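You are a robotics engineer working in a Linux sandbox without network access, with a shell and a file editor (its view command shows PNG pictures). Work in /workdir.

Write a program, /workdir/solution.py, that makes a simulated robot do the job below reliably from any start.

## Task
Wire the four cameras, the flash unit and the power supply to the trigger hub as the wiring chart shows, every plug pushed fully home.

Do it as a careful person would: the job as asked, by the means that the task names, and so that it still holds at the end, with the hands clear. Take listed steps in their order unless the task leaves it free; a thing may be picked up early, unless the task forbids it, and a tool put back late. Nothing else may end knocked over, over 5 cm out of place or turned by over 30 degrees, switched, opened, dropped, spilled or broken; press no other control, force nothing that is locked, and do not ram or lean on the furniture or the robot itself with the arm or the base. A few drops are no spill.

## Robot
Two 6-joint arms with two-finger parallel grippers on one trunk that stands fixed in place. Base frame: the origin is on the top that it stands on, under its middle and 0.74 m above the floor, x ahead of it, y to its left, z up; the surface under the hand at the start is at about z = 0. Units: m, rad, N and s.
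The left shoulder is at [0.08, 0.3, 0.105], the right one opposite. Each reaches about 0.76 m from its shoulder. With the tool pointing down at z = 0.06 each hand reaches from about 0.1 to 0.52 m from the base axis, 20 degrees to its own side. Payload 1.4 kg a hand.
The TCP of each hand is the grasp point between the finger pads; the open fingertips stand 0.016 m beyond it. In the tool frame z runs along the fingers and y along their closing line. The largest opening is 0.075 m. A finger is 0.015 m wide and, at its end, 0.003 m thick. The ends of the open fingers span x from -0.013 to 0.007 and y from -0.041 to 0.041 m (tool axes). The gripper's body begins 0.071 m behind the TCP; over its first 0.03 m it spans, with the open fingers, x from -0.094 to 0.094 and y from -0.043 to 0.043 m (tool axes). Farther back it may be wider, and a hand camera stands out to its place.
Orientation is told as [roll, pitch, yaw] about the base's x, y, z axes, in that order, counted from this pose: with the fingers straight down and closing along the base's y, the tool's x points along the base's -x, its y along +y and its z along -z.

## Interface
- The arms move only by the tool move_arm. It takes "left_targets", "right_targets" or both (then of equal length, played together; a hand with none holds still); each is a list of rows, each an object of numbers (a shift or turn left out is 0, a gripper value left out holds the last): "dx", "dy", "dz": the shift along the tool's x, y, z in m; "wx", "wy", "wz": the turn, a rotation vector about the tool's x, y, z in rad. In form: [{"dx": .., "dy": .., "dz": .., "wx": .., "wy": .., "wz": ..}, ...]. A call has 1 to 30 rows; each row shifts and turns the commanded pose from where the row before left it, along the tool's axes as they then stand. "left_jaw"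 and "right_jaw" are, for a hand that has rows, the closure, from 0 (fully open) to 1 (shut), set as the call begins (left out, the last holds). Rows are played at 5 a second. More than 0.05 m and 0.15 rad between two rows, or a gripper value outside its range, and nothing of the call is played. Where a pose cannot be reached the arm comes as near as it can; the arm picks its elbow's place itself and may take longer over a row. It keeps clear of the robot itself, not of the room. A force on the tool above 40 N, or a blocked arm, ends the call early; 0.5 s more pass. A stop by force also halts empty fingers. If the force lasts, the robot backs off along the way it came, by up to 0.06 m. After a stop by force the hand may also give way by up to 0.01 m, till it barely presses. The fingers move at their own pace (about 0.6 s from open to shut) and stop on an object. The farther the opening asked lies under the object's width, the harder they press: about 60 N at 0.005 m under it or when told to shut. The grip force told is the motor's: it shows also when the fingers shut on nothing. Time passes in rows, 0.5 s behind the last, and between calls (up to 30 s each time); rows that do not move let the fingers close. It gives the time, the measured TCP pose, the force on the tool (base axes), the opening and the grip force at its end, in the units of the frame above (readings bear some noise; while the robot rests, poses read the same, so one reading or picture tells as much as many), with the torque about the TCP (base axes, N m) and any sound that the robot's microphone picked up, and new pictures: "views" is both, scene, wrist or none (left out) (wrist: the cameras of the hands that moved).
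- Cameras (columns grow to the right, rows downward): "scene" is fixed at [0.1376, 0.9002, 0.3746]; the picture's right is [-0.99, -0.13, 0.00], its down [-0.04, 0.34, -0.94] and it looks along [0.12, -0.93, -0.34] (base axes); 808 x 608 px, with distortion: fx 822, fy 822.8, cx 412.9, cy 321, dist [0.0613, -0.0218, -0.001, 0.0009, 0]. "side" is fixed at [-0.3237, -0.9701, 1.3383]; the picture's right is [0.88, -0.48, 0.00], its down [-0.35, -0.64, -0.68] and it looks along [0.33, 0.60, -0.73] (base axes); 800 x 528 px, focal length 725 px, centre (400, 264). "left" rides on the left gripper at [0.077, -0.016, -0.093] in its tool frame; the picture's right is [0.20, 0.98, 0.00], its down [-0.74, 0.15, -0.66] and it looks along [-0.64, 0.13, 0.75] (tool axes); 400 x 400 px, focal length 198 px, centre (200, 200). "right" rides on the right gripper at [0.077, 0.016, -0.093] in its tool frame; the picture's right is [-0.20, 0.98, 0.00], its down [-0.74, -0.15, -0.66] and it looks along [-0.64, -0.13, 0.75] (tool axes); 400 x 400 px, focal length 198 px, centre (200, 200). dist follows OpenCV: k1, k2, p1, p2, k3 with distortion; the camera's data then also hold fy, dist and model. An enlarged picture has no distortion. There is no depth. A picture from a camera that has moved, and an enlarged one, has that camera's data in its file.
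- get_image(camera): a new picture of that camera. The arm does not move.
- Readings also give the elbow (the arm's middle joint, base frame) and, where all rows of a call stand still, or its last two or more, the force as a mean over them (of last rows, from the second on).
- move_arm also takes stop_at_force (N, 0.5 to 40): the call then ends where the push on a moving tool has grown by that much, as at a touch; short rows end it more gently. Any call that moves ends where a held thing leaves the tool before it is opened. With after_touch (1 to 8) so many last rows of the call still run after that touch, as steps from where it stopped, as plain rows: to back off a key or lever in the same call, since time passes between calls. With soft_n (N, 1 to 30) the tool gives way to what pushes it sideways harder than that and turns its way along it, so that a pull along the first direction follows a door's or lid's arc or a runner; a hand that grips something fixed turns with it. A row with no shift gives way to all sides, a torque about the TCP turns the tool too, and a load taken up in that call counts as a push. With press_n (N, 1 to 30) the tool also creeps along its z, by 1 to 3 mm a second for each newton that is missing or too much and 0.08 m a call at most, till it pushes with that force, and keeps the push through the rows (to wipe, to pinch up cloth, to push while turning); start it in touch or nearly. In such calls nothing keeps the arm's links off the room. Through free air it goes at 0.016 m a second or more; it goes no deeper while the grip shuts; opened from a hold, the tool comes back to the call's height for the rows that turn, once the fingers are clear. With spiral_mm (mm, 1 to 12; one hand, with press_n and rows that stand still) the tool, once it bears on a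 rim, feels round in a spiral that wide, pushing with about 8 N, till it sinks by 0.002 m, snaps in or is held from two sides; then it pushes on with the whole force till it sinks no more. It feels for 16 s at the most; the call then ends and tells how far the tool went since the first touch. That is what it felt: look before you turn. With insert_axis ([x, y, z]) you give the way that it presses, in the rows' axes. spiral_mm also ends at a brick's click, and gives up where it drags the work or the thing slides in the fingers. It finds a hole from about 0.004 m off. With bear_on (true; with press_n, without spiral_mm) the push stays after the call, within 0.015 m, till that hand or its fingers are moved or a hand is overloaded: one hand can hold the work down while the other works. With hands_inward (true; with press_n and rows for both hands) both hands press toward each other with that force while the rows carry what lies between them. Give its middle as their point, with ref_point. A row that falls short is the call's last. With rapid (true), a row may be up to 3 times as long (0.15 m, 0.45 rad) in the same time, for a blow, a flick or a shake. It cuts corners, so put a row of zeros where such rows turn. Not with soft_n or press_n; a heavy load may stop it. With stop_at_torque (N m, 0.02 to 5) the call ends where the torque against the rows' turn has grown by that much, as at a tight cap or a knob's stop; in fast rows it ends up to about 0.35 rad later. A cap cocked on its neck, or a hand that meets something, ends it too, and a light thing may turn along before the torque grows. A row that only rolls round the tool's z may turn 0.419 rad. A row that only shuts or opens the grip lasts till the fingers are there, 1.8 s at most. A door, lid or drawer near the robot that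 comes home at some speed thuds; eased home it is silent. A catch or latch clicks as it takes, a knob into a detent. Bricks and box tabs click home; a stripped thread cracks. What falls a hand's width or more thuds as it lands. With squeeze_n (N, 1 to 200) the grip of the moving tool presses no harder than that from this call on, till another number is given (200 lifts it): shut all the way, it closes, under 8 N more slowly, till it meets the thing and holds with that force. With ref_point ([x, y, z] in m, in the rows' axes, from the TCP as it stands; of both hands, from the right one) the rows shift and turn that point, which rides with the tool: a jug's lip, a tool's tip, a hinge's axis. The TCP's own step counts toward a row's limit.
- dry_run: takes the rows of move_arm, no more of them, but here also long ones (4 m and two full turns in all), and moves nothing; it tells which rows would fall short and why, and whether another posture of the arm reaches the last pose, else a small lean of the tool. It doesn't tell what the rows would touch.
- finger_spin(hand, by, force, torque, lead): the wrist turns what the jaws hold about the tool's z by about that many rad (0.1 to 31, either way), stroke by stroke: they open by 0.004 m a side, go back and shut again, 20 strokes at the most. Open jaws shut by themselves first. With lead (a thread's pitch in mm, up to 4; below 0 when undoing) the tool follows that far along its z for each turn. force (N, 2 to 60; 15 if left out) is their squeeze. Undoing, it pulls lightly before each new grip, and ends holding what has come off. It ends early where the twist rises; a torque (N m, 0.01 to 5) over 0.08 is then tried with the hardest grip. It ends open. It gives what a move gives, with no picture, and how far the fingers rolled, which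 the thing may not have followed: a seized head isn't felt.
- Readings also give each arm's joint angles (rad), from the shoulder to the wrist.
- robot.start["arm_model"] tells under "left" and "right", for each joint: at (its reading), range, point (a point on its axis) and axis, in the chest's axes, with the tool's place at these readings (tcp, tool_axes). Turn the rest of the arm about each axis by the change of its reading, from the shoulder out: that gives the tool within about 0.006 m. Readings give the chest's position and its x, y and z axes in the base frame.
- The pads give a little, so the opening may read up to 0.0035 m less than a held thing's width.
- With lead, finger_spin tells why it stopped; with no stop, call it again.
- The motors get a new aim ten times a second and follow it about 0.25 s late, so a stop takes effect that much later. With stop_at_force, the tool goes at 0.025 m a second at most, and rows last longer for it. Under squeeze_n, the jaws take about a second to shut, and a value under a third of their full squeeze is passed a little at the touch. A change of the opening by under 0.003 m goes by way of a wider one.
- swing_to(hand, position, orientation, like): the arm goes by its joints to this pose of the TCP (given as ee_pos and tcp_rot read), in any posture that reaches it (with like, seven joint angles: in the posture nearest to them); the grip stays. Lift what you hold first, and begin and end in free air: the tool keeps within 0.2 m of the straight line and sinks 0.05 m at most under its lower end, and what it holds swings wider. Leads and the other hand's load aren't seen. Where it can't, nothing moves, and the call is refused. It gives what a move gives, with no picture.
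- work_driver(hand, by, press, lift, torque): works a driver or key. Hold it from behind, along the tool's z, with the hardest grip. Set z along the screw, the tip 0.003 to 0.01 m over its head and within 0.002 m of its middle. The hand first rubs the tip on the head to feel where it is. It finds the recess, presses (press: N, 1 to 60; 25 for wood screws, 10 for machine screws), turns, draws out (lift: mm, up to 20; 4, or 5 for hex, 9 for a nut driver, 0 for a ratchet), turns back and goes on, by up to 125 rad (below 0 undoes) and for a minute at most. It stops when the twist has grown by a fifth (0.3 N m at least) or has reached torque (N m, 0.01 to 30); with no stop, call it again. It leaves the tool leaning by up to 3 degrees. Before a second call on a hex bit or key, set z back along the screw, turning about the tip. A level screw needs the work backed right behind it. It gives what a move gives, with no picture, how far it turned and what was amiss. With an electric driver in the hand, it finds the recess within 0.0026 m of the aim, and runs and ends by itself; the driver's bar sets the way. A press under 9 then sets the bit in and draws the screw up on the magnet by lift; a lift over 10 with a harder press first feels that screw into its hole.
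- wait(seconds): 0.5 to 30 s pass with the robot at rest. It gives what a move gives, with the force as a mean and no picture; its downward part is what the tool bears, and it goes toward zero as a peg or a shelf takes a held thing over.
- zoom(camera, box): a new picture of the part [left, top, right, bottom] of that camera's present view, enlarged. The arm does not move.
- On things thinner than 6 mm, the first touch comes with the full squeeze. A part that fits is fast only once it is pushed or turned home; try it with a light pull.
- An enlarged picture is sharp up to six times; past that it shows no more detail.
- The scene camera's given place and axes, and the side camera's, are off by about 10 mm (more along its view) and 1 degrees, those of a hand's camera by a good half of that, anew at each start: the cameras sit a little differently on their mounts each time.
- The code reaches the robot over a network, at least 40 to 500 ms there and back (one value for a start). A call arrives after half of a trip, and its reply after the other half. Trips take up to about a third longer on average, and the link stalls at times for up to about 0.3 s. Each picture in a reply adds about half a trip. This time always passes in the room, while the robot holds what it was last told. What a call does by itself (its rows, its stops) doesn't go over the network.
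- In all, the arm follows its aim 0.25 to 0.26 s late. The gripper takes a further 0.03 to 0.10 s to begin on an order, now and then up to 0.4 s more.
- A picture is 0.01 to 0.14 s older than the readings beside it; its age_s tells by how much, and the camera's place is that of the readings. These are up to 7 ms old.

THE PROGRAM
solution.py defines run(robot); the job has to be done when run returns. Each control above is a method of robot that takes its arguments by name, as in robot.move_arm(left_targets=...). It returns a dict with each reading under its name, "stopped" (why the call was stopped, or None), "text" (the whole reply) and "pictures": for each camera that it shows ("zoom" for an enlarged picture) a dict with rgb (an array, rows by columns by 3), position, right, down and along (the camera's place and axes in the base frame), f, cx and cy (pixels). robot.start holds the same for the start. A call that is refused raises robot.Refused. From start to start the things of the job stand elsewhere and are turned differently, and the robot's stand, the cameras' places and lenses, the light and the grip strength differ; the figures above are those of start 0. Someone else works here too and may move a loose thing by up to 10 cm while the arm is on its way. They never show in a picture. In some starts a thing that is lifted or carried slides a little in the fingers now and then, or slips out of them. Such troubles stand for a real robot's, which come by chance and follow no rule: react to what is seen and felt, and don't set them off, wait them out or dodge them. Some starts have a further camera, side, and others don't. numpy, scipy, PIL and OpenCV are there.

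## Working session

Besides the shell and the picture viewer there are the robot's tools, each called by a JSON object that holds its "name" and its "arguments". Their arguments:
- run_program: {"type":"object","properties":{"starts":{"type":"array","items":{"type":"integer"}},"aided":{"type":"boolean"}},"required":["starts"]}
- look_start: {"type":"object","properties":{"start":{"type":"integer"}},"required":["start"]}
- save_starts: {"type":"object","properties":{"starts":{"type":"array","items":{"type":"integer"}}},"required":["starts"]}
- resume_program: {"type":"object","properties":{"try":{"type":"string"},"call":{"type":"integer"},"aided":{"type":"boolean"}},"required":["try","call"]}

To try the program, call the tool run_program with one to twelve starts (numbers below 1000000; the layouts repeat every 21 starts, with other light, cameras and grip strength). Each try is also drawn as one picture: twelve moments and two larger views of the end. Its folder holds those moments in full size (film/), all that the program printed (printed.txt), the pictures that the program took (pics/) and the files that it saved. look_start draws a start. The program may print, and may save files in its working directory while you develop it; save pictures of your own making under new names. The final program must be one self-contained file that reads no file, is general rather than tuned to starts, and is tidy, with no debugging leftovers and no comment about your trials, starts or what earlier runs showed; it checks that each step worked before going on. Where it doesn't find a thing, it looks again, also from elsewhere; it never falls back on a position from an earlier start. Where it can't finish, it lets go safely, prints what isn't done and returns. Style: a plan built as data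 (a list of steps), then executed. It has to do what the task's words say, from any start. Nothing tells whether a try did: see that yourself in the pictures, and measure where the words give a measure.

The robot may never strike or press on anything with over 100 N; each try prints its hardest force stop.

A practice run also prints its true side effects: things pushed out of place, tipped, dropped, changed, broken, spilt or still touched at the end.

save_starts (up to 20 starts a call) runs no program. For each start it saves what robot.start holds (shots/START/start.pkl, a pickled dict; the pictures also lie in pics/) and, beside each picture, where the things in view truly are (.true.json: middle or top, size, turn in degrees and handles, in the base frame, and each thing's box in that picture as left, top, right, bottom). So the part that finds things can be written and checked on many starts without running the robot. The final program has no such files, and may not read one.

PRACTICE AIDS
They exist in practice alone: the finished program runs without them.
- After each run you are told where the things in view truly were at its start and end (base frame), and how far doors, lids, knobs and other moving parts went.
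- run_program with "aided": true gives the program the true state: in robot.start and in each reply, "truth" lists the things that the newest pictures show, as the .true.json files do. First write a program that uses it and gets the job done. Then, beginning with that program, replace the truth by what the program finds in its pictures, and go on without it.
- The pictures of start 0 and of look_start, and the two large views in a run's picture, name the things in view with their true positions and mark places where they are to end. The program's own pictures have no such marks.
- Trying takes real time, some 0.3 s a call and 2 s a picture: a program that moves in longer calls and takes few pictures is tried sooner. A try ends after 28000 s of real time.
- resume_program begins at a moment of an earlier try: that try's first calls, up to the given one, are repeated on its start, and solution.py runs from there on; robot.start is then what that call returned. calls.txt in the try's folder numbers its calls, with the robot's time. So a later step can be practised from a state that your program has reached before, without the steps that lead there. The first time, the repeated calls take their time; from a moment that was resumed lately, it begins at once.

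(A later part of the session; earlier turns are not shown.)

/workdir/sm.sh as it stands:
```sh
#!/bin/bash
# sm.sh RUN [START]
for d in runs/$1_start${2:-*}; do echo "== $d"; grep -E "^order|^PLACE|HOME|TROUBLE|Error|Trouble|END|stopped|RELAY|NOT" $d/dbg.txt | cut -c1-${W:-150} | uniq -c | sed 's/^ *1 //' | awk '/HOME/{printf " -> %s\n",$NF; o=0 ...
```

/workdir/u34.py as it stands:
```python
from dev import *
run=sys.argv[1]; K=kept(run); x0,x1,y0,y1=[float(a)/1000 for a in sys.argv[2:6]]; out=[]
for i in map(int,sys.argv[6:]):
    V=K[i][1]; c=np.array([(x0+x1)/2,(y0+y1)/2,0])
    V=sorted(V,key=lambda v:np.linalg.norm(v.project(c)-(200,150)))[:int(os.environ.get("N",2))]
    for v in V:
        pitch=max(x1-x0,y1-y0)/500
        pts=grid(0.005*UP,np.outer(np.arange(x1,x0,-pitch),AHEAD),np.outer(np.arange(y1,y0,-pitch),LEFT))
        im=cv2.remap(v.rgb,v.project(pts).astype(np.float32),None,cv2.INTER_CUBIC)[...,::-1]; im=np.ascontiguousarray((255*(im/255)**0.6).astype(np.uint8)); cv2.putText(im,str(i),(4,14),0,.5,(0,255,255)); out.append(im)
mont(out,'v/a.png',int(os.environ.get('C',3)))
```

```bash
cd /workdir && grep -n -v "^     F\|line up\|touch\|lag" runs/033_start69/dbg.txt | cut -c1-250 | head -150
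```

```text
1:Refused True
2:  pairing [39.0, 58.7, 67.0]
3:  pairing [3.2]
4:  pairing [3.5]
5:order 10.02 [('green', 92), ('blue', -44), ('yellow', -40), ('flash', -311), ('red', 239), ('power', 352)]
6:hooked ['the green camera', 'the yellow camera']
7:      [2 table t=216]
8:leads [(165, -104, 92, 20, 0.94), (20, -84, 27, 20, 0.92), (-20, -30, -44, 0, 0.9), (-228, -36, -111, -5, 0.96), (-60, -110, -40, -15, 0.84), (-165, -133, -104, -20, 0.98), (-100, -73, -311, 15, 0.87), (-300, -53, -376, 15, 0.94), (228, -111, 239, 
9:PLACE data [-83.8  27.5   5.5] 20 -> CAM 2 left -0.5 1000
10:   hover [-1.1  2.4  0.2] [ 0.6 -2.1 -2.7] z 5.7 [0.6, 0.36, 0.6, 0.35]
11:   down [0.9 1.2 0. ] z 5.7 0.8 [-0.6 -0.7 -0.2] [-0.4 -1.8 -0.3]
12:   closed 16.0 [-1.8  1.9  0.4]
13:   held [-0.6  0.1  0.4] [ 0.1 -0.6 -0.1] [0.87, 0.79, 0.9, 0.83, 0.77]
14:   held [-0.6  0.1  0.3] [-0.  -0.1 -0. ] [0.92, 0.83, 0.95, 0.67, 0.87]
15:   held [-0.3  0.   0. ] [ 0.   0.3 -0. ] [0.93, 0.88, 0.94, 0.7, 0.87]
16:   socket [ 0.   0.5 -0.8] 0.63 1.0
17:  try 0 0 0 depth 0.0
24:  HOME CAM 2 after 1
25:   seat [ 0.3 22.1 50. ] [-0.5 -0.9  0.2] [ 0.1 -0.6 -0.8] 0.0 0.92
26:      [10 table t=291]
27:leads [(165, -104, 95, 15, 1.08), (-20, -35, -44, -5, 1.04), (-228, -38, -111, -5, 1.11), (-60, -98, -45, -15, 0.92), (-165, -134, -104, -20, 1.13), (-100, -74, -311, 15, 1.05), (-300, -54, -376, 15, 1.12), (228, -111, 239, 5, 1.13), (60, -98, 176
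28:RELAY data [-35.  -43.8   5.5] -5 -> [-82.5  -6.3   5.5] 5 left -0.5 0.026 0.0 CAM 3
29:   hover [2.3 3.9 0.7] [0.6 0.1 2.4] z 6.2 [0.52, 0.24, 0.52, 0.26]
30:   down [ 1.  -0.2  2.3] z 5.5 0.79 [-1.4  2.   0.1] [-0.6  0.2 -1.3]
31:   down [ 0.1  0.1 -0.8] z 5.3 0.77 [-3.2  6.  -0.9] [-0.1  0.8 -0.4]
32:   closed 15.6 [-0.1  0.4  0.7]
33:      [14 table t=335]
34:leads [(165, -104, 95, 15, 1.09), (-20, -75, -8, 20, 0.86), (-228, -38, -109, -5, 1.09), (-60, -124, -30, -20, 0.88), (-165, -154, -88, -15, 0.95), (-100, -74, -311, 15, 1.06), (-300, -54, -376, 15, 1.12), (228, -111, 239, 5, 1.12), (60, -98, 176,
35:PLACE data [-123.8  -30.     5.5] -20 -> CAM 4 right -0.5 53
36:   hover [-1.2  1.7  0.3] [-0.  -0.8 -1.6] z 5.8 [0.59, 0.37, 0.09, 0.07, 0.58, 0.35]
37:   down [ 0.2  0.1 -0.3] z 8.0 0.72 [ 1.2  1.6 -0.3] [-0.1 -0.5 -0.9]
38:   closed 15.7 [-1.3 -1.9  0.6]
39:   held [-0.6 -0.1 -1.9] [-0.   3.6  0.1] [0.75, 0.62, 0.79, 0.72, 0.81]
40:   held [-0.8 -0.1  1.7] [-0.  -2.8  0. ] [0.85, 0.76, 0.87, 0.71, 0.48]
41:   held [-0.3 -0.   0.3] [-0.1 -0.5  0. ] [0.91, 0.83, 0.91, 0.62, 0.56]
42:   socket [0.  0.5 0.2] 0.62 1.0
43:  try 0 0 0 depth 0.0
50:  HOME CAM 4 after 1
51:   seat [  0.1 -60.2  51.3] [-0.7  3.  -1.5] [-0.1 -0.3  1.6] 0.0 0.28
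52:   match data [-31.3 -33.8   5.5] True 3.1
53:      [22 table t=423]
54:leads [(165, -98, 97, 35, 1.04), (-20, -31, -34, 15, 0.8), (-228, -24, -104, 5, 0.93), (-165, -114, -149, -40, 0.89), (-100, -74, -311, 15, 1.02), (-300, -54, -376, 15, 1.11), (228, -111, 239, 5, 1.12), (60, -98, 176, 0, 1.15), (300, -109, 352, 15
55:PLACE data [-97.5  97.5   5.5] 35 -> camera 2 from the left left -0.5 78
56:   hover [1.6 3.4 0.7] [ 0.3 -1.1  1.5] z 6.2 [0.61, 0.4, 0.49, 0.41]
57:   down [0.3 0.6 0.7] z 5.8 0.81 [ 2.1 -2.4 -1.4] [ 0.4  0.1 -0.2]
58:   closed 15.8 [-1.3  2.  -0.1]
59:   held [-0.9  0.2  1. ] [ 0.1 -1.3 -0. ] [0.87, 0.76, 0.91, 0.86, 0.8]
60:   held [-0.5  0.1  0.3] [-0.  -0.4  0. ] [0.85, 0.79, 0.88, 0.63, 0.83]
61:   held [-0.2  0.   0. ] [-0.   0.2  0. ] [0.88, 0.84, 0.89, 0.66, 0.84]
62:   socket [ 0.   1.6 -0.5] 0.69 1.0
63:  try 0 0 0 depth 0.0
70:  HOME camera 2 from the left after 1
71:   seat [ -0.6 166.5  49.6] [ 0.3 -0.3  0.7] [ 0.2 -0.1 -0.4] 0.0 0.84
72:      [30 table t=490]
73:leads [(-20, -35, -30, -5, 1.05), (-228, -36, -88, 5, 0.82), (-165, -116, -145, -55, 0.86), (-100, -74, -311, 15, 1.02), (-300, -50, -375, 15, 1.11), (228, -111, 239, 5, 1.13), (60, -96, 177, 0, 1.13), (300, -108, 352, 15, 1.14), (100, -90, 287, 5
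74:RELAY data [-35.  -30.    5.5] -5 -> [-82.5 -17.5   5.5] -3 left -0.5 0.063 0 CAM 3
75:   hover [-1.3  1.9  0.9] [ 0.3  5.1 -2.2] z 6.4 [0.54, 0.31, 0.52, 0.28]
76:   down [ 1.7 -0.5  3.4] z 5.7 0.7 [ 0.5 -1.6  0.8] [-0.9  0.6 -1. ]
77:   down [ 1.3 -1.2  3. ] z 5.9 0.72 [-3.4  4.3  0.2] [-1.8  1.9 -2.2]
78:   down [ 0.8 -0.3  3.3] z 6.1 0.77 [ 1.3 -0.1  1.9] [-2.5  2.4 -4. ]
79:   closed 0.0 [-1.1 -0.7  1.1]
80:TROUBLE the fingers did not get hold of the plug alone
81:      [35 table t=538]
82:leads [(-20, -33, -28, -10, 1.04), (-228, -36, -85, 0, 0.97), (-165, -120, -139, -60, 0.98), (-100, -74, -311, 15, 1.01), (-300, -54, -376, 15, 1.12), (228, -113, 239, 5, 1.14), (60, -98, 176, 0, 1.14), (300, -105, 354, 15, 1.14), (100, -89, 287, 
83:RELAY data [-32.5 -27.5   5.5] -10 -> [-82.5 -15.    5.5] -9 left -0.5 0.05 0 CAM 3
84:   hover [0.4 2.6 1.5] [ 2.   0.6 -3.4] z 7.0 [0.47, 0.29, 0.46, 0.28]
85:   down [ 0.2 -1.1  1.5] z 4.9 0.68 [-2.6  1.7  0.4] [-0.1  0.7 -0.4]
86:   closed 2.5 [0.  0.2 0.1]
87:      [38 table t=579]
88:leads [(-20, -89, 5, 25, 0.86), (-228, -66, -66, 5, 0.96), (-165, -129, -128, -60, 0.81), (-100, -75, -311, 15, 1.06), (-300, -53, -375, 15, 1.09), (228, -113, 239, 5, 1.14), (60, -98, 176, 0, 1.15), (300, -106, 352, 15, 1.14), (100, -89, 287, 5, 
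89:PLACE data [-66.3 -66.3   5.5] 5 -> camera 4 from the left right -0.6 6
90:   hover [2.5 0.5 1. ] [-1.5 -0.9 -0.1] z 6.5 [0.61, 0.35, 0.62, 0.36]
91:   down [ 1.6 -0.1  0.2] z 6.3 0.8 [-3.8 -4.1 -0.9] [-1.1  0.3 -0.1]
92:   closed 15.9 [-1.2 -1.2  0.4]
93:   held [0.1 0.1 1.9] [-0.1 -3.5  0.1] [0.72, 0.66, 0.68, 0.68, 0.68]
94:   held [-0.   0.   0.4] [-0.1 -1.2  0.2] [0.69, 0.64, 0.64, 0.56, 0.75]
95:   held [-0.5 -0.2 -1.6] [0.1 3.9 0.1] [0.82, 0.5, 0.52, 0.6, 0.8]
96:   socket [ 0.  -0.2  0.3] 0.69 1.0
97:  try 0 0 0 depth 0.0
102:  try 1 0 0 depth -0.5
110:  HOME camera 4 from the left after 2
111:   seat [  -0.8 -227.8   51.2] [-0.2  0.3 -0.1] [-0.1  0.6 -0.8] 0.0 0.88
112:      [46 table t=664]
113:leads [(-20, -59, -114, 5, 0.94), (-165, -161, -134, -90, 0.89), (-100, -74, -311, 15, 1.02), (-300, -50, -375, 15, 1.11), (228, -111, 239, 5, 1.13), (60, -99, 176, 0, 1.14), (300, -109, 352, 15, 1.14), (100, -89, 287, 5, 1.13)]
114:PLACE data [ -58.8 -113.8    5.5] 5 -> CAM 3 right -0.5 54
115:   hover [ 1.9 -0.3  0.6] [-0.9  1.5 -1.4] z 6.1 [0.58, 0.36, 0.58, 0.35]
116:   down [ 1.3 -0.1 -1. ] z 6.1 0.74 [ 0.9  1.2 -0.6] [-0.7 -0.7  0.5]
117:   closed 16.0 [-0.1 -0.3 -0.2]
118:   held [-0.2 -0.1 -0.4] [-0.   1.7  0. ] [0.85, 0.53, 0.87, 0.6, 0.78]
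119:   held [-0.5 -0.1  0.3] [ 0.  -0.1 -0. ] [0.91, 0.83, 0.93, 0.88, 0.82]
120:   held [-0.3 -0.1  0.1] [-0.   0.2 -0. ] [0.95, 0.87, 0.93, 0.7, 0.83]
121:   socket [ 0.   1.3 -0.1] 0.47 0.73
122:  try 0 0 0 depth -0.5
130:  HOME CAM 3 after 1
131:   seat [ -0.1 -19.8  50.7] [-0.1  0.5  0.3] [-0.1  0.3  0.1] 0.0 0.92
132:      [54 table t=737]
133:leads [(-165, -161, -134, -90, 1.02), (-100, -74, -311, 15, 1.01), (-300, -51, -375, 15, 1.12), (228, -111, 239, 5, 1.13), (60, -98, 176, 0, 1.13), (300, -106, 352, 15, 1.15), (100, -89, 287, 5, 1.13)]
134:PLACE data [-161.3 -133.8    5.5] -90 -> camera 3 from the left left -0.6 13
135:   hover [2.3 3.8 1.3] [ 0.8 -1.8 -1. ] z 6.8 [0.52, 0.34, 0.53, 0.34]
136:   parted 0.0 [-18.    0.3  -0. ] [-1.9  1.  -0.3] [-0.5  2.3 -1.1]
137:   down [ 0.4 -1.2  1.2] z 6.2 0.81 [ 0.8 -0.3 -0.1] [ 0.3  0.8 -0.6]
138:   closed 15.6 [-0.3  0.5 -0.1]
139:   held [-0.6  0.1  0.8] [-0.1 -0.4 -0.1] [0.92, 0.85, 0.93, 0.9, 0.86]
140:   held [-0.3  0.   0.2] [-0.  -0.5 -0. ] [0.9, 0.84, 0.9, 0.77, 0.86]
142:   held [-0.1 -0.   0. ] [-0.   0.1 -0. ] [0.92, 0.84, 0.92, 0.66, 0.89]
143:   socket [ 0.   1.2 -1.2] 0.82 1.0
144:  try 0 0 0 depth 0.0
151:  HOME camera 3 from the left after 1
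152:TROUBLE a pose is out of the left arm's reach
153:      [61 table t=819]
154:leads [(-100, -75, -311, 15, 1.04), (-300, -54, -376, 15, 1.11), (228, -111, 237, 0, 1.13), (60, -98, 177, 0, 1.13), (300, -108, 352, 15, 1.15), (100, -89, 287, 5, 1.14)]
155:PLACE sync [ -75.  -311.3    6. ] 15 -> FLASH right -0.5 87
156:   hover [1.7 1.8 0.8] [-0.9  0.6  2. ] z 6.8 [0.89, 0.89]
157:   down [ 0.9  0.5 -0.3] z 7.0 0.86 [-1.7 -0.6 -1. ] [-0.2 -0.   0.4]
158:   closed 10.9 [-1.   0.2  0.4]
159:   held [-0.6 -0.2  0.5] [ 0.1  0.2 -0. ] [0.8, 0.64, 0.87, 0.41, 0.61]
160:   held [-0.2 -0.1  0.1] [ 0.  -0.1 -0.1] [0.97, 0.83, 0.95, 0.75, 0.74]
161:   held [-0.1 -0.  -0. ] [ 0.   0.1 -0.1] [0.97, 0.84, 0.95, 0.59, 0.75]
162:   socket [0.  0.4 0. ] 0.59 0.97
163:  try 0 0 0 depth -0.5
169:  HOME FLASH after 1
170:   seat [ -0.9 -99.7  50.8] [ 0.5 -0.1 -0.4] [-0.   1.1  0. ] 0.0 0.99
171:      [69 table t=901]
172:leads [(-300, -64, -334, -55, 0.92), (228, -113, 236, 0, 1.13), (60, -98, 177, 0, 1.11), (300, -106, 352, 15, 1.14), (100, -89, 286, 5, 1.13)]
173:PLACE sync [ -63.8 -333.8    6. ] -55 -> the flash's SYNC right -0.5 107
174:   hover [ 2.3 -0.8  1.3] [-0.8  0.4 -4.1] z 7.3 [0.91, 0.92]
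175:   down [ 0.1 -0.3  0.1] z 7.2 0.82 [-1.3 -0.7  0.3] [ 0.1 -0.5  0.1]
176:   closed 11.1 [-1.7 -0.9 -0.6]
177:   held [-0.8 -0.2  0.7] [ 0.1 -0.4 -0. ] [0.8, 0.63, 0.81, 0.51, 0.55]
178:   held [-0.3 -0.1  0. ] [0.  0.9 0. ] [0.61, 0.48, 0.57, 0.3, 0.45]
179:   held [-0.1 -0.  -0. ] [ 0.   0.1 -0. ] [0.78, 0.63, 0.4, 0.57, 0.6]
180:   socket [ 0.  -0.1  0.5] 0.77 1.0
181:  try 0 0 0 depth -0.5
188:  HOME the flash's SYNC after 1
189:   seat [  -1.7 -299.3   52.6] [ 1.2 -0.4 -1.5] [-0.4  2.3 -0.4] 0.0 0.72
190:      [77 table t=968]
191:leads [(228, -111, 239, 5, 1.13), (60, -98, 176, 0, 1.14), (300, -109, 352, 15, 1.15), (100, -89, 287, 5, 1.14)]
192:PLACE data [-97.5 176.2   5.5] 0 -> CAM 1 left -0.5 19
194:   hover [-0.4  4.3  0. ] [ 1.9 -1.1  1.3] z 5.5 [0.46, 0.32, 0.46, 0.3]
195:   down [ 1. -1.  0.] z 5.9 0.8 [-0.2  0.   0.3] [-0.6  0.5 -0.4]
196:   closed 16.2 [0.2 0.2 0.5]
197:   held [-0.5  0.2  0.6] [ 0.  -0.1 -0. ] [0.88, 0.79, 0.89, 0.85, 0.84]
198:   held [-0.6  0.1  0.3] [-0.  -0.3  0. ] [0.93, 0.82, 0.94, 0.66, 0.86]
199:   held [-0.3 -0.   0.1] [-0.   0.2  0. ] [0.93, 0.86, 0.94, 0.74, 0.86]
200:   socket [ 0.   0.5 -0.7] 0.63 1.0
201:  try 0 0 0 depth 0.0
207:  HOME CAM 1 after 1
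208:   seat [ 0.  62.  49.4] [-0.2 -0.7  0.6] [ 0.1 -0.5 -0.7] 0.0 0.92
209:      [85 table t=1034]
210:leads [(228, -105, 235, 50, 0.94), (300, -106, 354, 15, 1.14), (100, -90, 287, 5, 1.14)]
```

```bash
cd /workdir && rm -f v/a.png; N=1 C=4 python u34.py 033_start69 -260 20 -240 160 2 10 14 22 30 35 38 46 54 61 69 77; tail -40 runs/033_start69/dbg.txt | cut -c1-200
```

```text
     F 13 [  6.8 102.4  49.7] [-0.4 -1.4 -0.1] False
     F 18 [ 11.2 102.3  49.9] [ 0.6 -1.2 -2. ] True
  HOME POWER after 1
   seat [  1.5 102.   49.2] [-0.6 -0.7 -0.1] [-0.1 -0.1 -0.9] 0.0 0.97
      [101 table t=1194]
leads [(300, -103, 335, 70, 0.92)]
PLACE power [-102.5  335.     6. ] 70 -> the supply's OUT left -0.5 114
   hover [ 1.4  4.9 -0.1] [ 2.2  1.1 -1.4] z 5.9 [0.72, 0.72]
   down [-0.5  1.3  0.2] z 6.0 0.86 [ 0.8 -0.4 -0.1] [1.  0.1 0. ]
   closed 11.0 [0.5 0.3 0.9]
   held [0.1 0.  0.5] [ 0.  -0.2 -0. ] [0.87, 0.82, 0.89, 0.7, 0.76]
   held [-0.4  0.1  0.4] [-0.  -0.8 -0. ] [0.89, 0.79, 0.89, 0.71, 0.79]
   held [ 0.  0. -0.] [ 0.  -0.2 -0. ] [0.91, 0.84, 0.91, 0.57, 0.78]
   socket [ 0.   0.8 -0.6] 0.77 1.0
  try 0 0 0 depth 0.0
   line up [-0.1 -0.5  0.7]
   touch [ 2.6 -0.   0.6] [-1.8  1.3 -0.6] False
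     F 5 [  3.2 300.6  50.3] [-2.4 -0.2  0.1] False
     F 13 [  5.6 301.3  50.4] [2.4 1.  0.3] False
     F 18 [ 10.  301.4  50.1] [-6.2 -1.  -4.6] True
  HOME the supply's OUT after 1
   seat [  0.4 301.5  49.4] [-0.  -0.1 -0.1] [ 0.1  0.5 -0.2] 0.0 0.9
TROUBLE a pose is out of the left arm's reach
TROUBLE a pose is out of the left arm's reach
TROUBLE a pose is out of the left arm's reach
TROUBLE a pose is out of the left arm's reach
TROUBLE a pose is out of the left arm's reach
TROUBLE a pose is out of the left arm's reach
TROUBLE a pose is out of the left arm's reach
TROUBLE a pose is out of the left arm's reach
TROUBLE a pose is out of the left arm's reach
TROUBLE a pose is out of the left arm's reach
TROUBLE a pose is out of the left arm's reach
TROUBLE a pose is out of the left arm's reach
TROUBLE a pose is out of the left arm's reach
TROUBLE a pose is out of the left arm's reach
TROUBLE a pose is out of the left arm's reach
TROUBLE a pose is out of the left arm's reach
NOT DONE 12
END 1253 cpu 84
```

View /workdir/v/a.png

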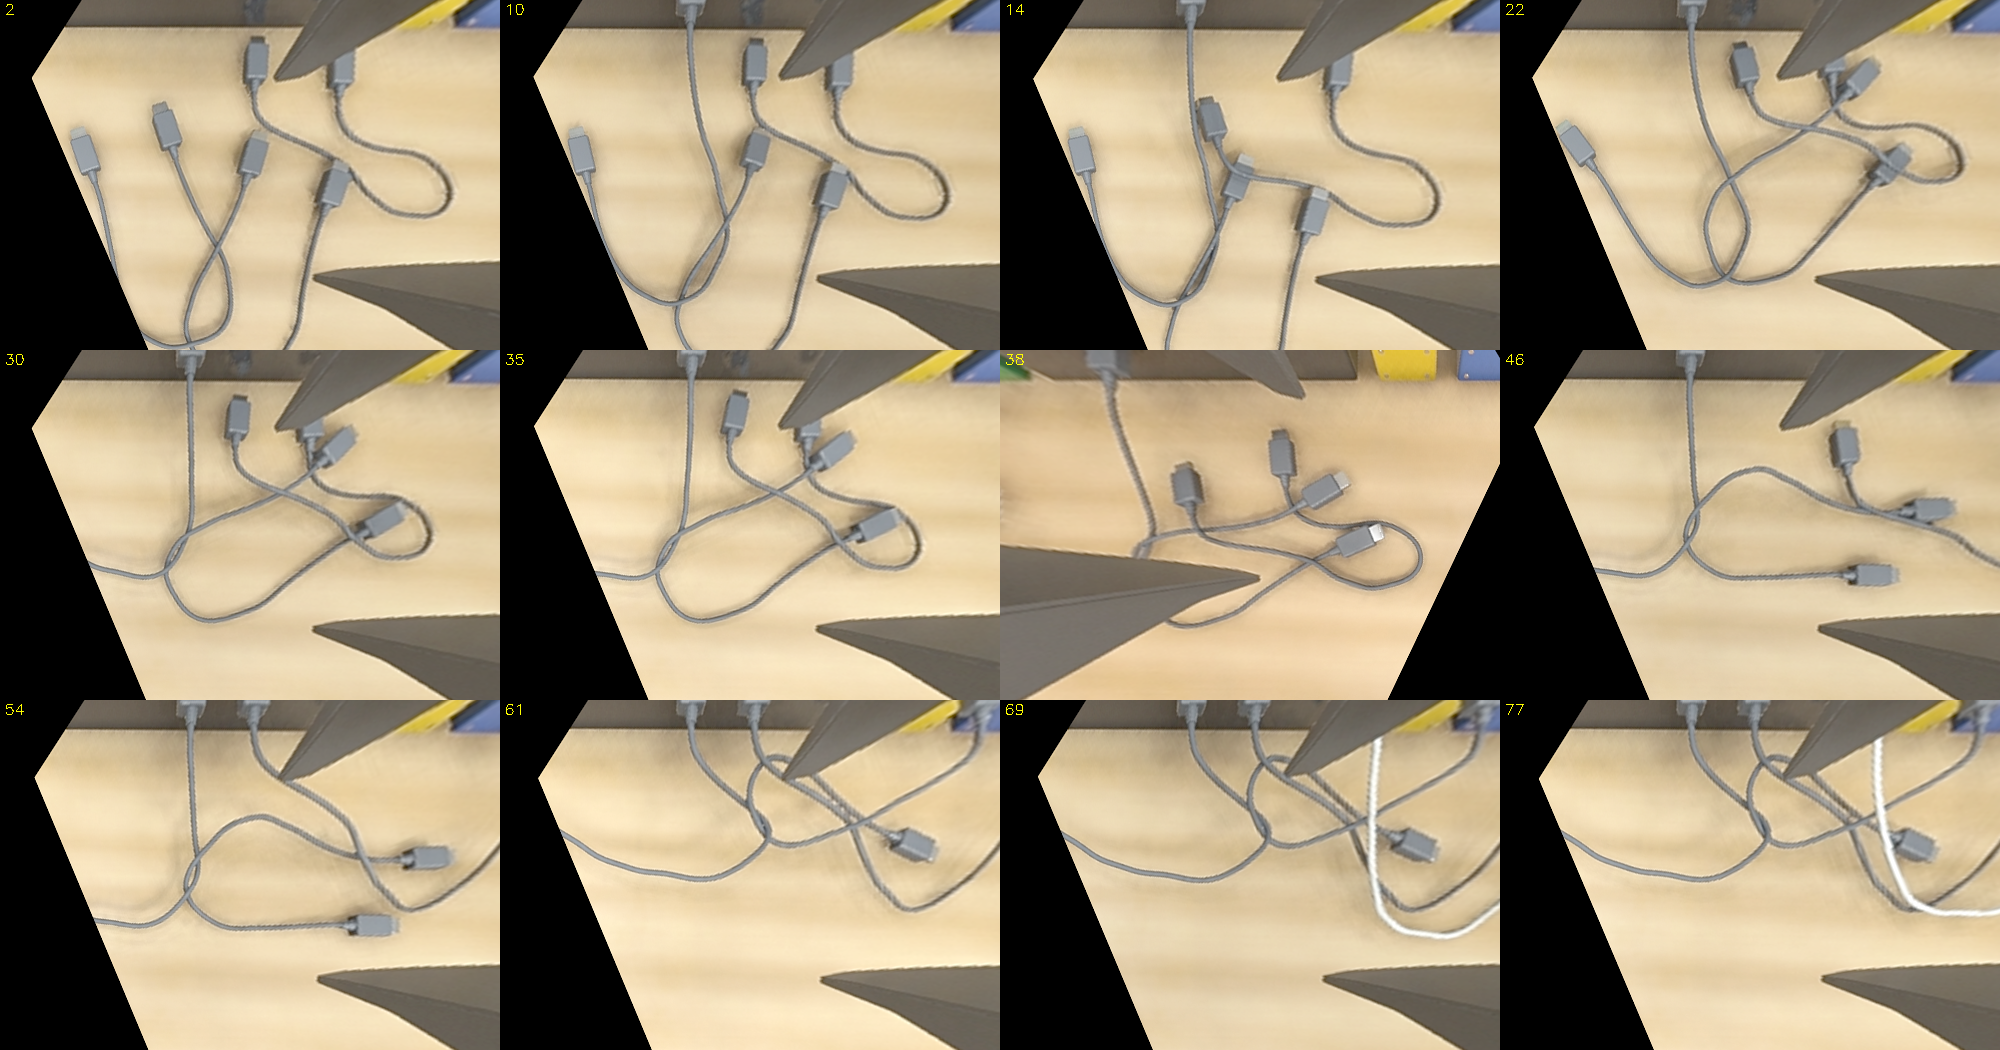

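```bash
cd /workdir && sed -n 35,52p runs/033_start69/dbg.txt | cut -c1-220; cat pk.py u44.py; rm -f v/a.png; python pk.py 033_start69 15 16 17 18 19 20 21; sed -n 140,160p src/b_hand.py; sed -n 1,66p src/g_work.py
```

```text
PLACE data [-123.8  -30.     5.5] -20 -> CAM 4 right -0.5 53
   hover [-1.2  1.7  0.3] [-0.  -0.8 -1.6] z 5.8 [0.59, 0.37, 0.09, 0.07, 0.58, 0.35]
   down [ 0.2  0.1 -0.3] z 8.0 0.72 [ 1.2  1.6 -0.3] [-0.1 -0.5 -0.9]
   closed 15.7 [-1.3 -1.9  0.6]
   held [-0.6 -0.1 -1.9] [-0.   3.6  0.1] [0.75, 0.62, 0.79, 0.72, 0.81]
   held [-0.8 -0.1  1.7] [-0.  -2.8  0. ] [0.85, 0.76, 0.87, 0.71, 0.48]
   held [-0.3 -0.   0.3] [-0.1 -0.5  0. ] [0.91, 0.83, 0.91, 0.62, 0.56]
   socket [0.  0.5 0.2] 0.62 1.0
  try 0 0 0 depth 0.0
   line up [-0.6  0.1 -0.7]
   touch [ 2.5 -0.9  1.2] [-2.5 -1.6  0. ] False
     F 5 [  3.  -60.6  51.9] [-1.   1.8 -0.3] False
     F 13 [  5.3 -60.5  52.1] [-0.1  2.8  1.4] False
     F 18 [  7.4 -60.9  51.6] [ 0.   1.8 -0.5] False
     F 22 [  9.8 -61.   51.5] [-4.2 -2.5 -4. ] True
  HOME CAM 4 after 1
   seat [  0.1 -60.2  51.3] [-0.7  3.  -1.5] [-0.1 -0.3  1.6] 0.0 0.28
   match data [-31.3 -33.8   5.5] True 3.1
from dev import *
K=kept(sys.argv[1]); out=[]
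for i in map(int,sys.argv[2:]):
    e=K[i]
    if e[0]=='socket':
        im=overlay(e[1],None,None,0.8,f'{i} socket'); p=(e[1].project(e[3])+.5)*0.8; cv2.circle(im,(int(319-p[0]),int(319-p[1])),3,(0,255,0),1); out.append(im)
    else: out.append(overlay(e[1],e[2],e[3],0.8,f'{i} {e[0]}'))
mont(out,'v/a.png',4)
from dev import *
out=[]
for spec in sys.argv[1:]:
    run,idx=spec.split(':'); K=kept(run)
    for i in map(int,idx.split(',')):
        e=K[i]; im=overlay(e[1],e[2],e[3],0.95,f'{run[4:]} {i} {e[0]}'); out.append((255*(im/255)**0.65).astype(np.uint8))
mont(out,'v/a.png',4)

    def view(self, box=None):
        """A picture of the hand's camera, or an enlarged part of it."""
        if box is None:
            picture = self.robot.get_image(camera=self.name)["pictures"][self.name]
        else:
            picture = self.robot.zoom(camera=self.name, box=[int(v) for v in box])["pictures"]["zoom"]
        return View(picture, self.chain, self.angles)

    def close_up(self, point, half):
        """An enlarged picture of a point's surroundings."""
        lens = self.robot.start["pictures"][self.name]
        local = apply(inverse(self.pose @ self.chain.mount), point)
        middle = np.round(local[:2] / local[2] * lens["f"] + (lens["cx"], lens["cy"]))
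        middle = np.clip(middle, half, len(lens["rgb"]) - half)
        return self.view([*(middle - half), *(middle + half)])


# ---------------------------------------------------------------- handling a plug

TRAVEL_HEIGHT, CARRY_HEIGHT, AISLE = 0.11, 0.085, -0.05
HOVER = 0.07 * UP  # from a grasp to where the hand looks at the plug
LIFT = 0.012 * UP  # enough to pass over the plugs on the table
FINGER_ROOM = 10 * MM  # by how much the fingers open wider than a plug
EMPTY = 0.3 * MM  # shut fingers read less than this with nothing between them
LIGHT_PUSH = 4  # N
FLEX = 0.28 * MM  # what the arm yields for each newton of push, unseen by its readings
SEARCH = [(0, 0), (0, 0), (0, -1.5), (0, 1.5), (1.5, 0), (-1.5, 0), (0, 0), (1.6, 1.6), (-1.6, -1.6),
          (-1.6, 1.6), (1.6, -1.6), (0, 3), (0, -3), (3, 0), (-3, 0)]  # mm left and up
FIXTURES = [((0, ROW_ENDS[0], -1), (0.09, ROW_ENDS[1], 0.085)),
            ((-0.002, ROW_ENDS[0], -1), (0.09, FLASH.y + 0.035, 0.13)),
            ((CHART_DEPTH - 0.03, -0.26, -1), (0.3, 0.26, 0.4))]
PLUGGED_SIZES = np.array([(37, 9, 7), (60, 4, 7)]) * MM  # length, half width and half height: plug, stiff end of cable


@dataclass(frozen=True)
class Grasp:
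    """A way to hold a plug. The fingers lean forward, which keeps them off the devices."""
    pitch: float
    back: float  # how far behind the body's front the fingers' near corners take hold
    yaw: float = 0.0

    def tool(self, kind):
        """The tool's frame in the plug's."""
        corner = (-self.back, 0, -kind.height / 2 + 1.2 * MM)
        return tool_pose(corner, (0, self.pitch, self.yaw)) @ frame(-FINGERTIP)


PLUGGING_GRASPS = [Grasp(-0.5, 0.026), Grasp(-0.6, 0.026), Grasp(-0.44, 0.026)]
BODY_GRASPS = [Grasp(-0.5, 0.026), Grasp(-0.25, 0.022), Grasp(0, 0.02), Grasp(0, 0.008, np.pi),
               Grasp(-0.4, 0.003, np.pi)]
CABLE_GRASPS = [Grasp(pitch, back, yaw) for yaw in (0, 0.4, -0.4, 0.8, -0.8)
                for back in (0.05, 0.063, 0.076) for pitch in (-0.5, 0)]


def clearance(tool, opening, filled):
    """How far the gripper stays from the devices, the plugs that are in and the start of their cables."""
    fingers = np.linspace(*finger_sections(opening)[:, :, 1::2], 9)
    fingers = np.linspace(fingers[:, :, 0], fingers[:, :, 1], 5)
    fingers = np.linspace(fingers[:, :, :-1], fingers[:, :, 1:], 7).reshape(-1, 3)
    body = list(itertools.product(np.linspace(-0.094, 0.094, 9), np.linspace(-0.043, 0.043, 5), [-0.071]))
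    points = apply(tool, np.r_[fingers, body])
    boxes = FIXTURES + [(socket.place - size, socket.place + size * (0, 1, 1))
                        for socket in filled for size in PLUGGED_SIZES]
    return min(np.maximum(low - points, points - high).max(axis=1).min() for low, high in boxes)


def room_to_take(kind, pose, filled, grasp=PLUGGING_GRASPS[0]):
    return clearance(pose @ grasp.tool(kind), kind.width + FINGER_ROOM, filled)


def gap(points, others):
    """How near two sets of points come to each other, seen from above."""
    return np.linalg.norm(points[:, None, :2] - others[:, :2], axis=2).min(initial=1)


def side_steps(tool, reach, cables, margin, goal):
    """Shifts back and across from a grasp, the best first, at which fingers and plug miss the hanging cables.

    reach is how far the plug stands out ahead of the fingers. There are none if no cable is near.
    """
    ahead, corner = np.cross(tool[:3, 1], UP), apply(tool, FINGERTIP)
    spine = corner + np.outer(np.linspace(0, reach, 12), ahead)
    if gap(spine, cables) > margin + 0.012:
```

View /workdir/v/a.png

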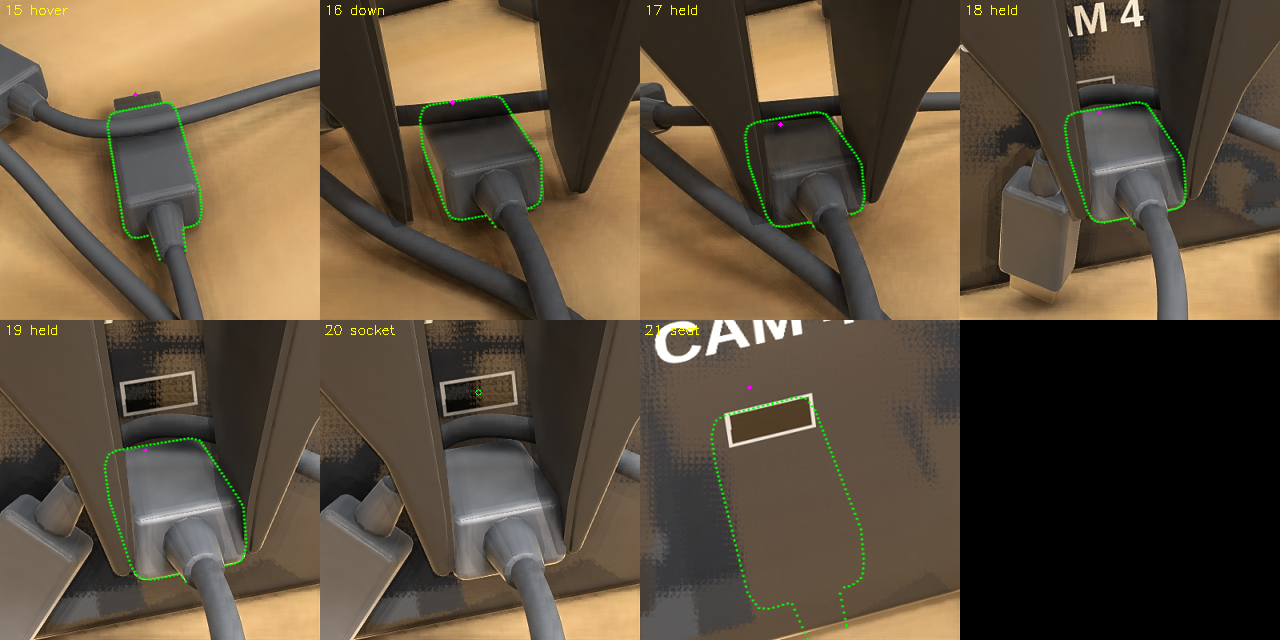

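```bash
cd /workdir && for s in 63 64 66 67 68 82 74 65 70 72 73; do ./sm.sh 033 $s | cut -c1-150 | grep -v "^PLACE.* -> 1$"; done; cat src/f_plug.py
```

```text
== runs/033_start63
order 10.32 [('yellow', -5), ('green', 79), ('red', 195), ('power', 379), ('blue', -165), ('flash', -316)]
END 1121 cpu 78
== runs/033_start64
order 14.1 [('yellow', -25), ('green', 95), ('blue', -168), ('power', 241), ('flash', -290), ('red', 210)]
RELAY power [-53.8 172.5   6. ] -5 -> [-82.5 172.5   6. ] -6 left -0.5 0.026 0.0 POWER
RELAY data [-156.3 -230.     5.5] -70 -> [-107.5 -217.5    5.5] -46 left -0.5 0.026 0.0 camera 4 from the left
END 1280 cpu 87
== runs/033_start66
order 11.4 [('yellow', 30), ('red', 199), ('green', 72), ('power', 412), ('blue', -128), ('flash', -304)]
RELAY power [ 11.2 345.    6. ] 0 -> [-57.5 320.    6. ] -7 left -0.5 0.05 0 POWER
RELAY power [-33.8 325.    6. ] 50 -> [-57.5 337.5   6. ] 46 left -0.5 0.05 0 the supply's OUT
PLACE data [ -97.5 -127.5    5.5] 30 -> CAM 3 right -0.5 32
TROUBLE the plug sits too deep in the fingers
RELAY data [ -23.8 -161.3    5.5] 0 -> [-70.  -86.3   5.5] 32 right -0.5 0.076 0 CAM 3
END 1358 cpu 91
== runs/033_start67
order 11.95 [('yellow', -24), ('red', 200), ('green', 89), ('power', 251), ('blue', -149), ('flash', -328)]
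RELAY data [-36.3 200.    5.5] -10 -> [-57.5 225.    5.5] -4 left -0.5 0.026 0.0 camera 1 from the left
RELAY data [-50.  133.7   5.5] -10 -> [-57.5 108.7   5.5] -17 left -0.5 0.026 0.0 CAM 1
PLACE power [-115.  180.    6.] -45 -> POWER left -0.5 26 -> 2
END 1261 cpu 82
== runs/033_start68
order 8.39 [('red', 197), ('green', 102), ('power', 279), ('blue', -161), ('yellow', -48), ('flash', -286)]
PLACE data [-82.5 100.    5.5] -5 -> camera 2 from the left left -0.5 33
TROUBLE laid flat
PLACE data [ -27.5 -161.3    5.5] 0 -> CAM 3 right -0.5 181
TROUBLE the plug sits too deep in the fingers
PLACE data [ -37.5 -212.5    5.5] -10 -> camera 4 from the left right -0.5 233
TROUBLE the plug sits too deep in the fingers
END 1378 cpu 89
== runs/033_start82
order 7.02 [('yellow', 14), ('red', 210), ('green', 146), ('power', 332), ('blue', -154), ('flash', -284)]
PLACE data [-145.  -153.8    5.5] -20 -> CAM 3 right -0.5 6
TROUBLE the fingers do not hold the plug by its sides
END 1189 cpu 79
== runs/033_start74
order 11.06 [('yellow', -20), ('green', 90), ('red', 227), ('power', 339), ('blue', -174), ('flash', -298)]
RELAY data [ -41.3 -173.8    5.5] -10 -> [ -95.  -173.8    5.5] -13 right -0.5 0.026 0.0 CAM 3
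PLACE data [-70.  -86.3   5.5] 10 -> camera 3 from the left right -0.5 26 -> 2
END 1204 cpu 80
== runs/033_start65
order 8.27 [('green', 89), ('yellow', -169), ('blue', -40), ('flash', -345), ('red', 236), ('power', 355)]
END 1122 cpu 76
== runs/033_start70
order 7.58 [('yellow', -143), ('flash', -209), ('blue', 69), ('red', 214), ('green', 85), ('power', 374)]
PLACE data [-122.5   85.     5.5] 15 -> camera 2 from the left left -0.5 4 -> 5
PLACE data [-105.    23.7    5.5] -45 -> CAM 2 right -0.5 46 -> 2
END 1290 cpu 79
== runs/033_start72
order 18.33 [('yellow', -163), ('blue', 24), ('power', 256), ('flash', -348), ('red', 199), ('green', 89)]
RELAY data [-55.  -42.5   5.5] -15 -> [-95.  -30.    5.5] -15 right -0.5 0.026 0.0 camera 4 from the left
RELAY data [-62.5  88.7   5.5] -35 -> [-70.  138.7   5.5] -24 left -0.5 0.026 0.0 camera 2 from the left
RELAY sync [ -20.  -347.5    6. ] 15 -> [ -57.5 -335.     6. ] 21 right -0.5 0.05 0 FLASH
RELAY sync [ -41.3 -327.5    6. ] -50 -> [ -70. -340.    6.] -46 right -0.5 0.063 0 the flash's SYNC
PLACE data [-131.3  198.7    5.5] -10 -> camera 1 from the left left -0.5 22
TROUBLE the fingers did not get hold of the plug alone
END 1330 cpu 90
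== runs/033_start73
order 5.96 [('green', 77), ('blue', -43), ('red', 231), ('power', 381), ('yellow', -79), ('flash', -269)]
PLACE data [-40.  -78.8   5.5] 10 -> CAM 4 right -0.5 59 -> 2
RELAY sync [-165.  -268.8    6. ] 10 -> [-170.  -243.8    6. ] 17 right -0.25 0.022 0.0 FLASH
RELAY sync [-171.3 -246.3    6. ] 20 -> [-170.  -221.3    6. ] 27 right -0.25 0.022 0.0 FLASH
PLACE sync [-168.8 -222.5    6. ] 30 -> FLASH right -0.5 55
TROUBLE the plug lies otherwise than it seemed
RELAY sync [-168.  -224.     6.7] 26 -> [-157.5 -249.     6. ] 18 right 0 0.05 0 FLASH
PLACE sync [-153.8 -248.8    6. ] 15 -> FLASH right -0.5 63 -> 2
END 1287 cpu 87
# ---------------------------------------------------------------- a plug seen from close by

def plug_parts(kind):
    """Points whose hulls are a plug's body, strain relief, tip and the start of its cable."""
    def rings(*rings):
        turns = np.linspace(0, 2 * np.pi, 16, endpoint=False)
        return np.array([(x, r * np.cos(a), r * np.sin(a)) for x, r in rings for a in turns])

    rounding, signs = kind.rounding, np.array(list(itertools.product((-1, 1), repeat=3)))
    ball = rounding * unit(np.array(list(itertools.product((-1.0, 0.0, 1.0), repeat=3))))
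    corners = signs * (np.array([BODY, kind.width, kind.height]) / 2 - rounding) - BODY / 2 * AHEAD
    tail = -BODY - RELIEF
    if kind is DATA:
        tip = signs * (kind.tip / 2, 6 * MM, 2.25 * MM) + kind.tip / 2 * AHEAD
    else:
        radius = (kind.hole[0] - 0.8 * MM) / 2
        tip = rings((0, radius), (kind.tip - radius, radius), (kind.tip, radius / 2))
    return ((corners[:, None] + ball).reshape(-1, 3), rings((-BODY, 3.7 * MM), (tail, 2.6 * MM)), tip,
            rings((tail, 2.5 * MM), (tail - 0.02, 6 * MM)))


def plug_outline(view, kind, pose):
    """Points on the outline of a plug's body and relief, with the outward normals in the picture."""
    hulls = []
    for part in plug_parts(kind):
        pixels = view.project(apply(pose, part))
        order = cv2.convexHull(pixels.astype(np.float32), returnPoints=False)[:, 0]
        edges = np.roll(pixels[order], -1, axis=0) - pixels[order]
        hulls.append((part[order], pixels[order], edges, unit(edges)[:, ::-1] * (1, -1)))
    points, normals = [], []
    for (corners, _, edges, outward), covers, count in ((hulls[0], (1, 3), 120), (hulls[1], (0, 3), 40)):
        ends = np.r_[0, np.cumsum(np.linalg.norm(edges, axis=1))]
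        where = np.interp((np.arange(count) + 0.5) / count * ends[-1], ends, np.arange(len(ends)))
        edge = where.astype(int)
        on_edge = corners[edge] + (where - edge)[:, None] * (np.roll(corners, -1, axis=0) - corners)[edge]
        pixels = view.project(apply(pose, on_edge))
        shown = np.all([np.sum((pixels[:, None] - hulls[k][1]) * hulls[k][3], axis=2).max(axis=1) > 1
                        for k in covers], axis=0)
        points.append(on_edge[shown])
        normals.append(outward[edge][shown])
    return np.concatenate(points), np.concatenate(normals)


def fit_plug(views, kind, guess, spread, reach=2.0):
    """Move a plug's outline onto the edges in the views. Gives its pose and how well that fits.

    spread tells how far the guess may be off, along and about the plug's own axes;
    edges draw the outline from about reach mm away.
    """
    images = [cv2.GaussianBlur(np.log(view.rgb.astype(np.float32) + 15), (0, 0), 1.0) for view in views]
    change, offsets = np.zeros(6), np.linspace(-2.5, 2.5, 41)
    for width in np.r_[np.geomspace(reach, 0.25, 14), 0.25, 0.25]:
        pose, rows, targets, weights, fits = guess @ nudge(change), [], [], [], []
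        for view, image in zip(views, images):
            points, normals = plug_outline(view, kind, pose)
            pixels = view.project(apply(pose, points))
            scale = view.focal * MM / np.linalg.norm(pose[:3, 3] - view.eye)
            lines = (pixels[:, None] + normals[:, None] * (offsets * width * scale)[:, None]).astype(np.float32)
            free = cv2.remap(view.free, lines, None, cv2.INTER_LINEAR) > 0.99
            profile = cv2.remap(image, lines, None, cv2.INTER_LINEAR, borderMode=cv2.BORDER_REPLICATE)
            slope = np.linalg.norm(np.gradient(profile, offsets * width, axis=1), axis=2)
            edge = free * slope ** 2 / (slope ** 2 + 0.6 ** 2)
            pull = edge ** 2 * np.exp(-offsets ** 2 / 2)
            moves = [view.project(apply(guess @ nudge(change + 1e-5 * axis), points)) - pixels
                     for axis in np.eye(6)]
            rows.append(np.sum(np.array(moves) * normals, axis=2).T / 1e-5 / scale)
            targets.append(pull @ offsets * width / (pull.sum(axis=1) + 1e-9))
            weights.append(free[:, 20] * pull.max(axis=1) / (pull.max(axis=1) + 0.1) / (0.5 + width) ** 2)
            fits.append(edge[free[:, 20], 16:25].max(axis=1))
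        rows, targets, weights, fits = map(np.concatenate, (rows, targets, weights, fits))
        prior = 1 / np.square(spread)
        change = change + np.linalg.solve(rows.T * weights @ rows + np.diag(prior),
                                          rows.T @ (weights * targets) - prior * change)
    return guess @ nudge(change), float(fits.mean()) if len(fits) > 10 else 0.0


def find_plug(view, plug):
    """The pose of a loose plug in a close view of where it should be, or None."""
    kind, middle = plug.kind, plug.middle[:2]
    found = TableMap([view], middle - 0.055, middle + 0.055, 0.8 * MM, 0.007).plugs(kind, 0.3)
    guesses = [other.pose for other in found if np.linalg.norm(other.middle - plug.middle) < 0.025][:2]
    rolls = [(np.eye(4), 1.0)] + [(frame(0.003 * UP, turn(np.pi / 2 * AHEAD)), 0.8)] * (kind is DATA)
    colour = sum(lead_colours(view.rgb.astype(np.float32), view.free > 0.5).values())
    inside = np.array(list(itertools.product(np.linspace(-0.9, -0.1, 9), *[np.linspace(-0.3, 0.3, 5)] * 2)))
    best, most = None, 0
    scores = []  #DBG
    for guess, (roll, trust) in itertools.product(guesses + [level(plug.pose)], rolls):
        pose, fit = fit_plug([view], kind, guess @ roll, (0.003, 0.003, 0.002, 0.2, 0.08, 0.1), 3.0)
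        pixels = view.project(apply(pose, inside * (BODY, kind.width, kind.height)))
        score = trust * fit * np.mean(ndimage.map_coordinates(colour, pixels.T[::-1], order=1) > 0.3) ** 3
        scores.append(round(float(score), 2))  #DBG
        off = np.linalg.norm(apply(pose, -BODY / 2 * AHEAD) - plug.middle)
        if score > 0.2 and off < 0.025 and score / (1 + (off / 0.015) ** 2) > most:
            best, most = pose, score / (1 + (off / 0.015) ** 2)
    say('   hover', *([] if best is None else [show(inverse(plug.pose) @ best), 'z', round(best[2, 3] * 1000, 1)]), scores); keep('lost' if best is None else 'hover', view, kind, plug.pose if best is None else best)  #DBG
    return best


def cable_as_seen(view, plug, kind, course):
    """The part of a cable's course near a plug, shifted to where a close view of the plug shows it."""
    near = course[np.linalg.norm(course[:, :2] - plug.middle[:2], axis=1) < 0.075]
    evidence = (lead_colours(view.rgb.astype(np.float32), view.free > 0.5)[kind] - 0.5) * view.free
    for part in plug_parts(plug.kind):
        cv2.fillConvexPoly(evidence, cv2.convexHull(view.project(apply(plug.pose, part)).astype(np.int32)), 0)
    steps = np.linspace(-0.02, 0.02, 21)
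    shifts = grid(0, np.outer(steps, AHEAD), np.outer(steps, LEFT)).reshape(-1, 3)
    scores = ndimage.map_coordinates(evidence, view.project(near + shifts[:, None]).T[::-1], order=1).sum(axis=0)
    best = np.argmax(scores - np.linalg.norm(shifts, axis=1) / 0.008)
    return near + shifts[best] if scores[best] > -0.5 else near[:0]
```

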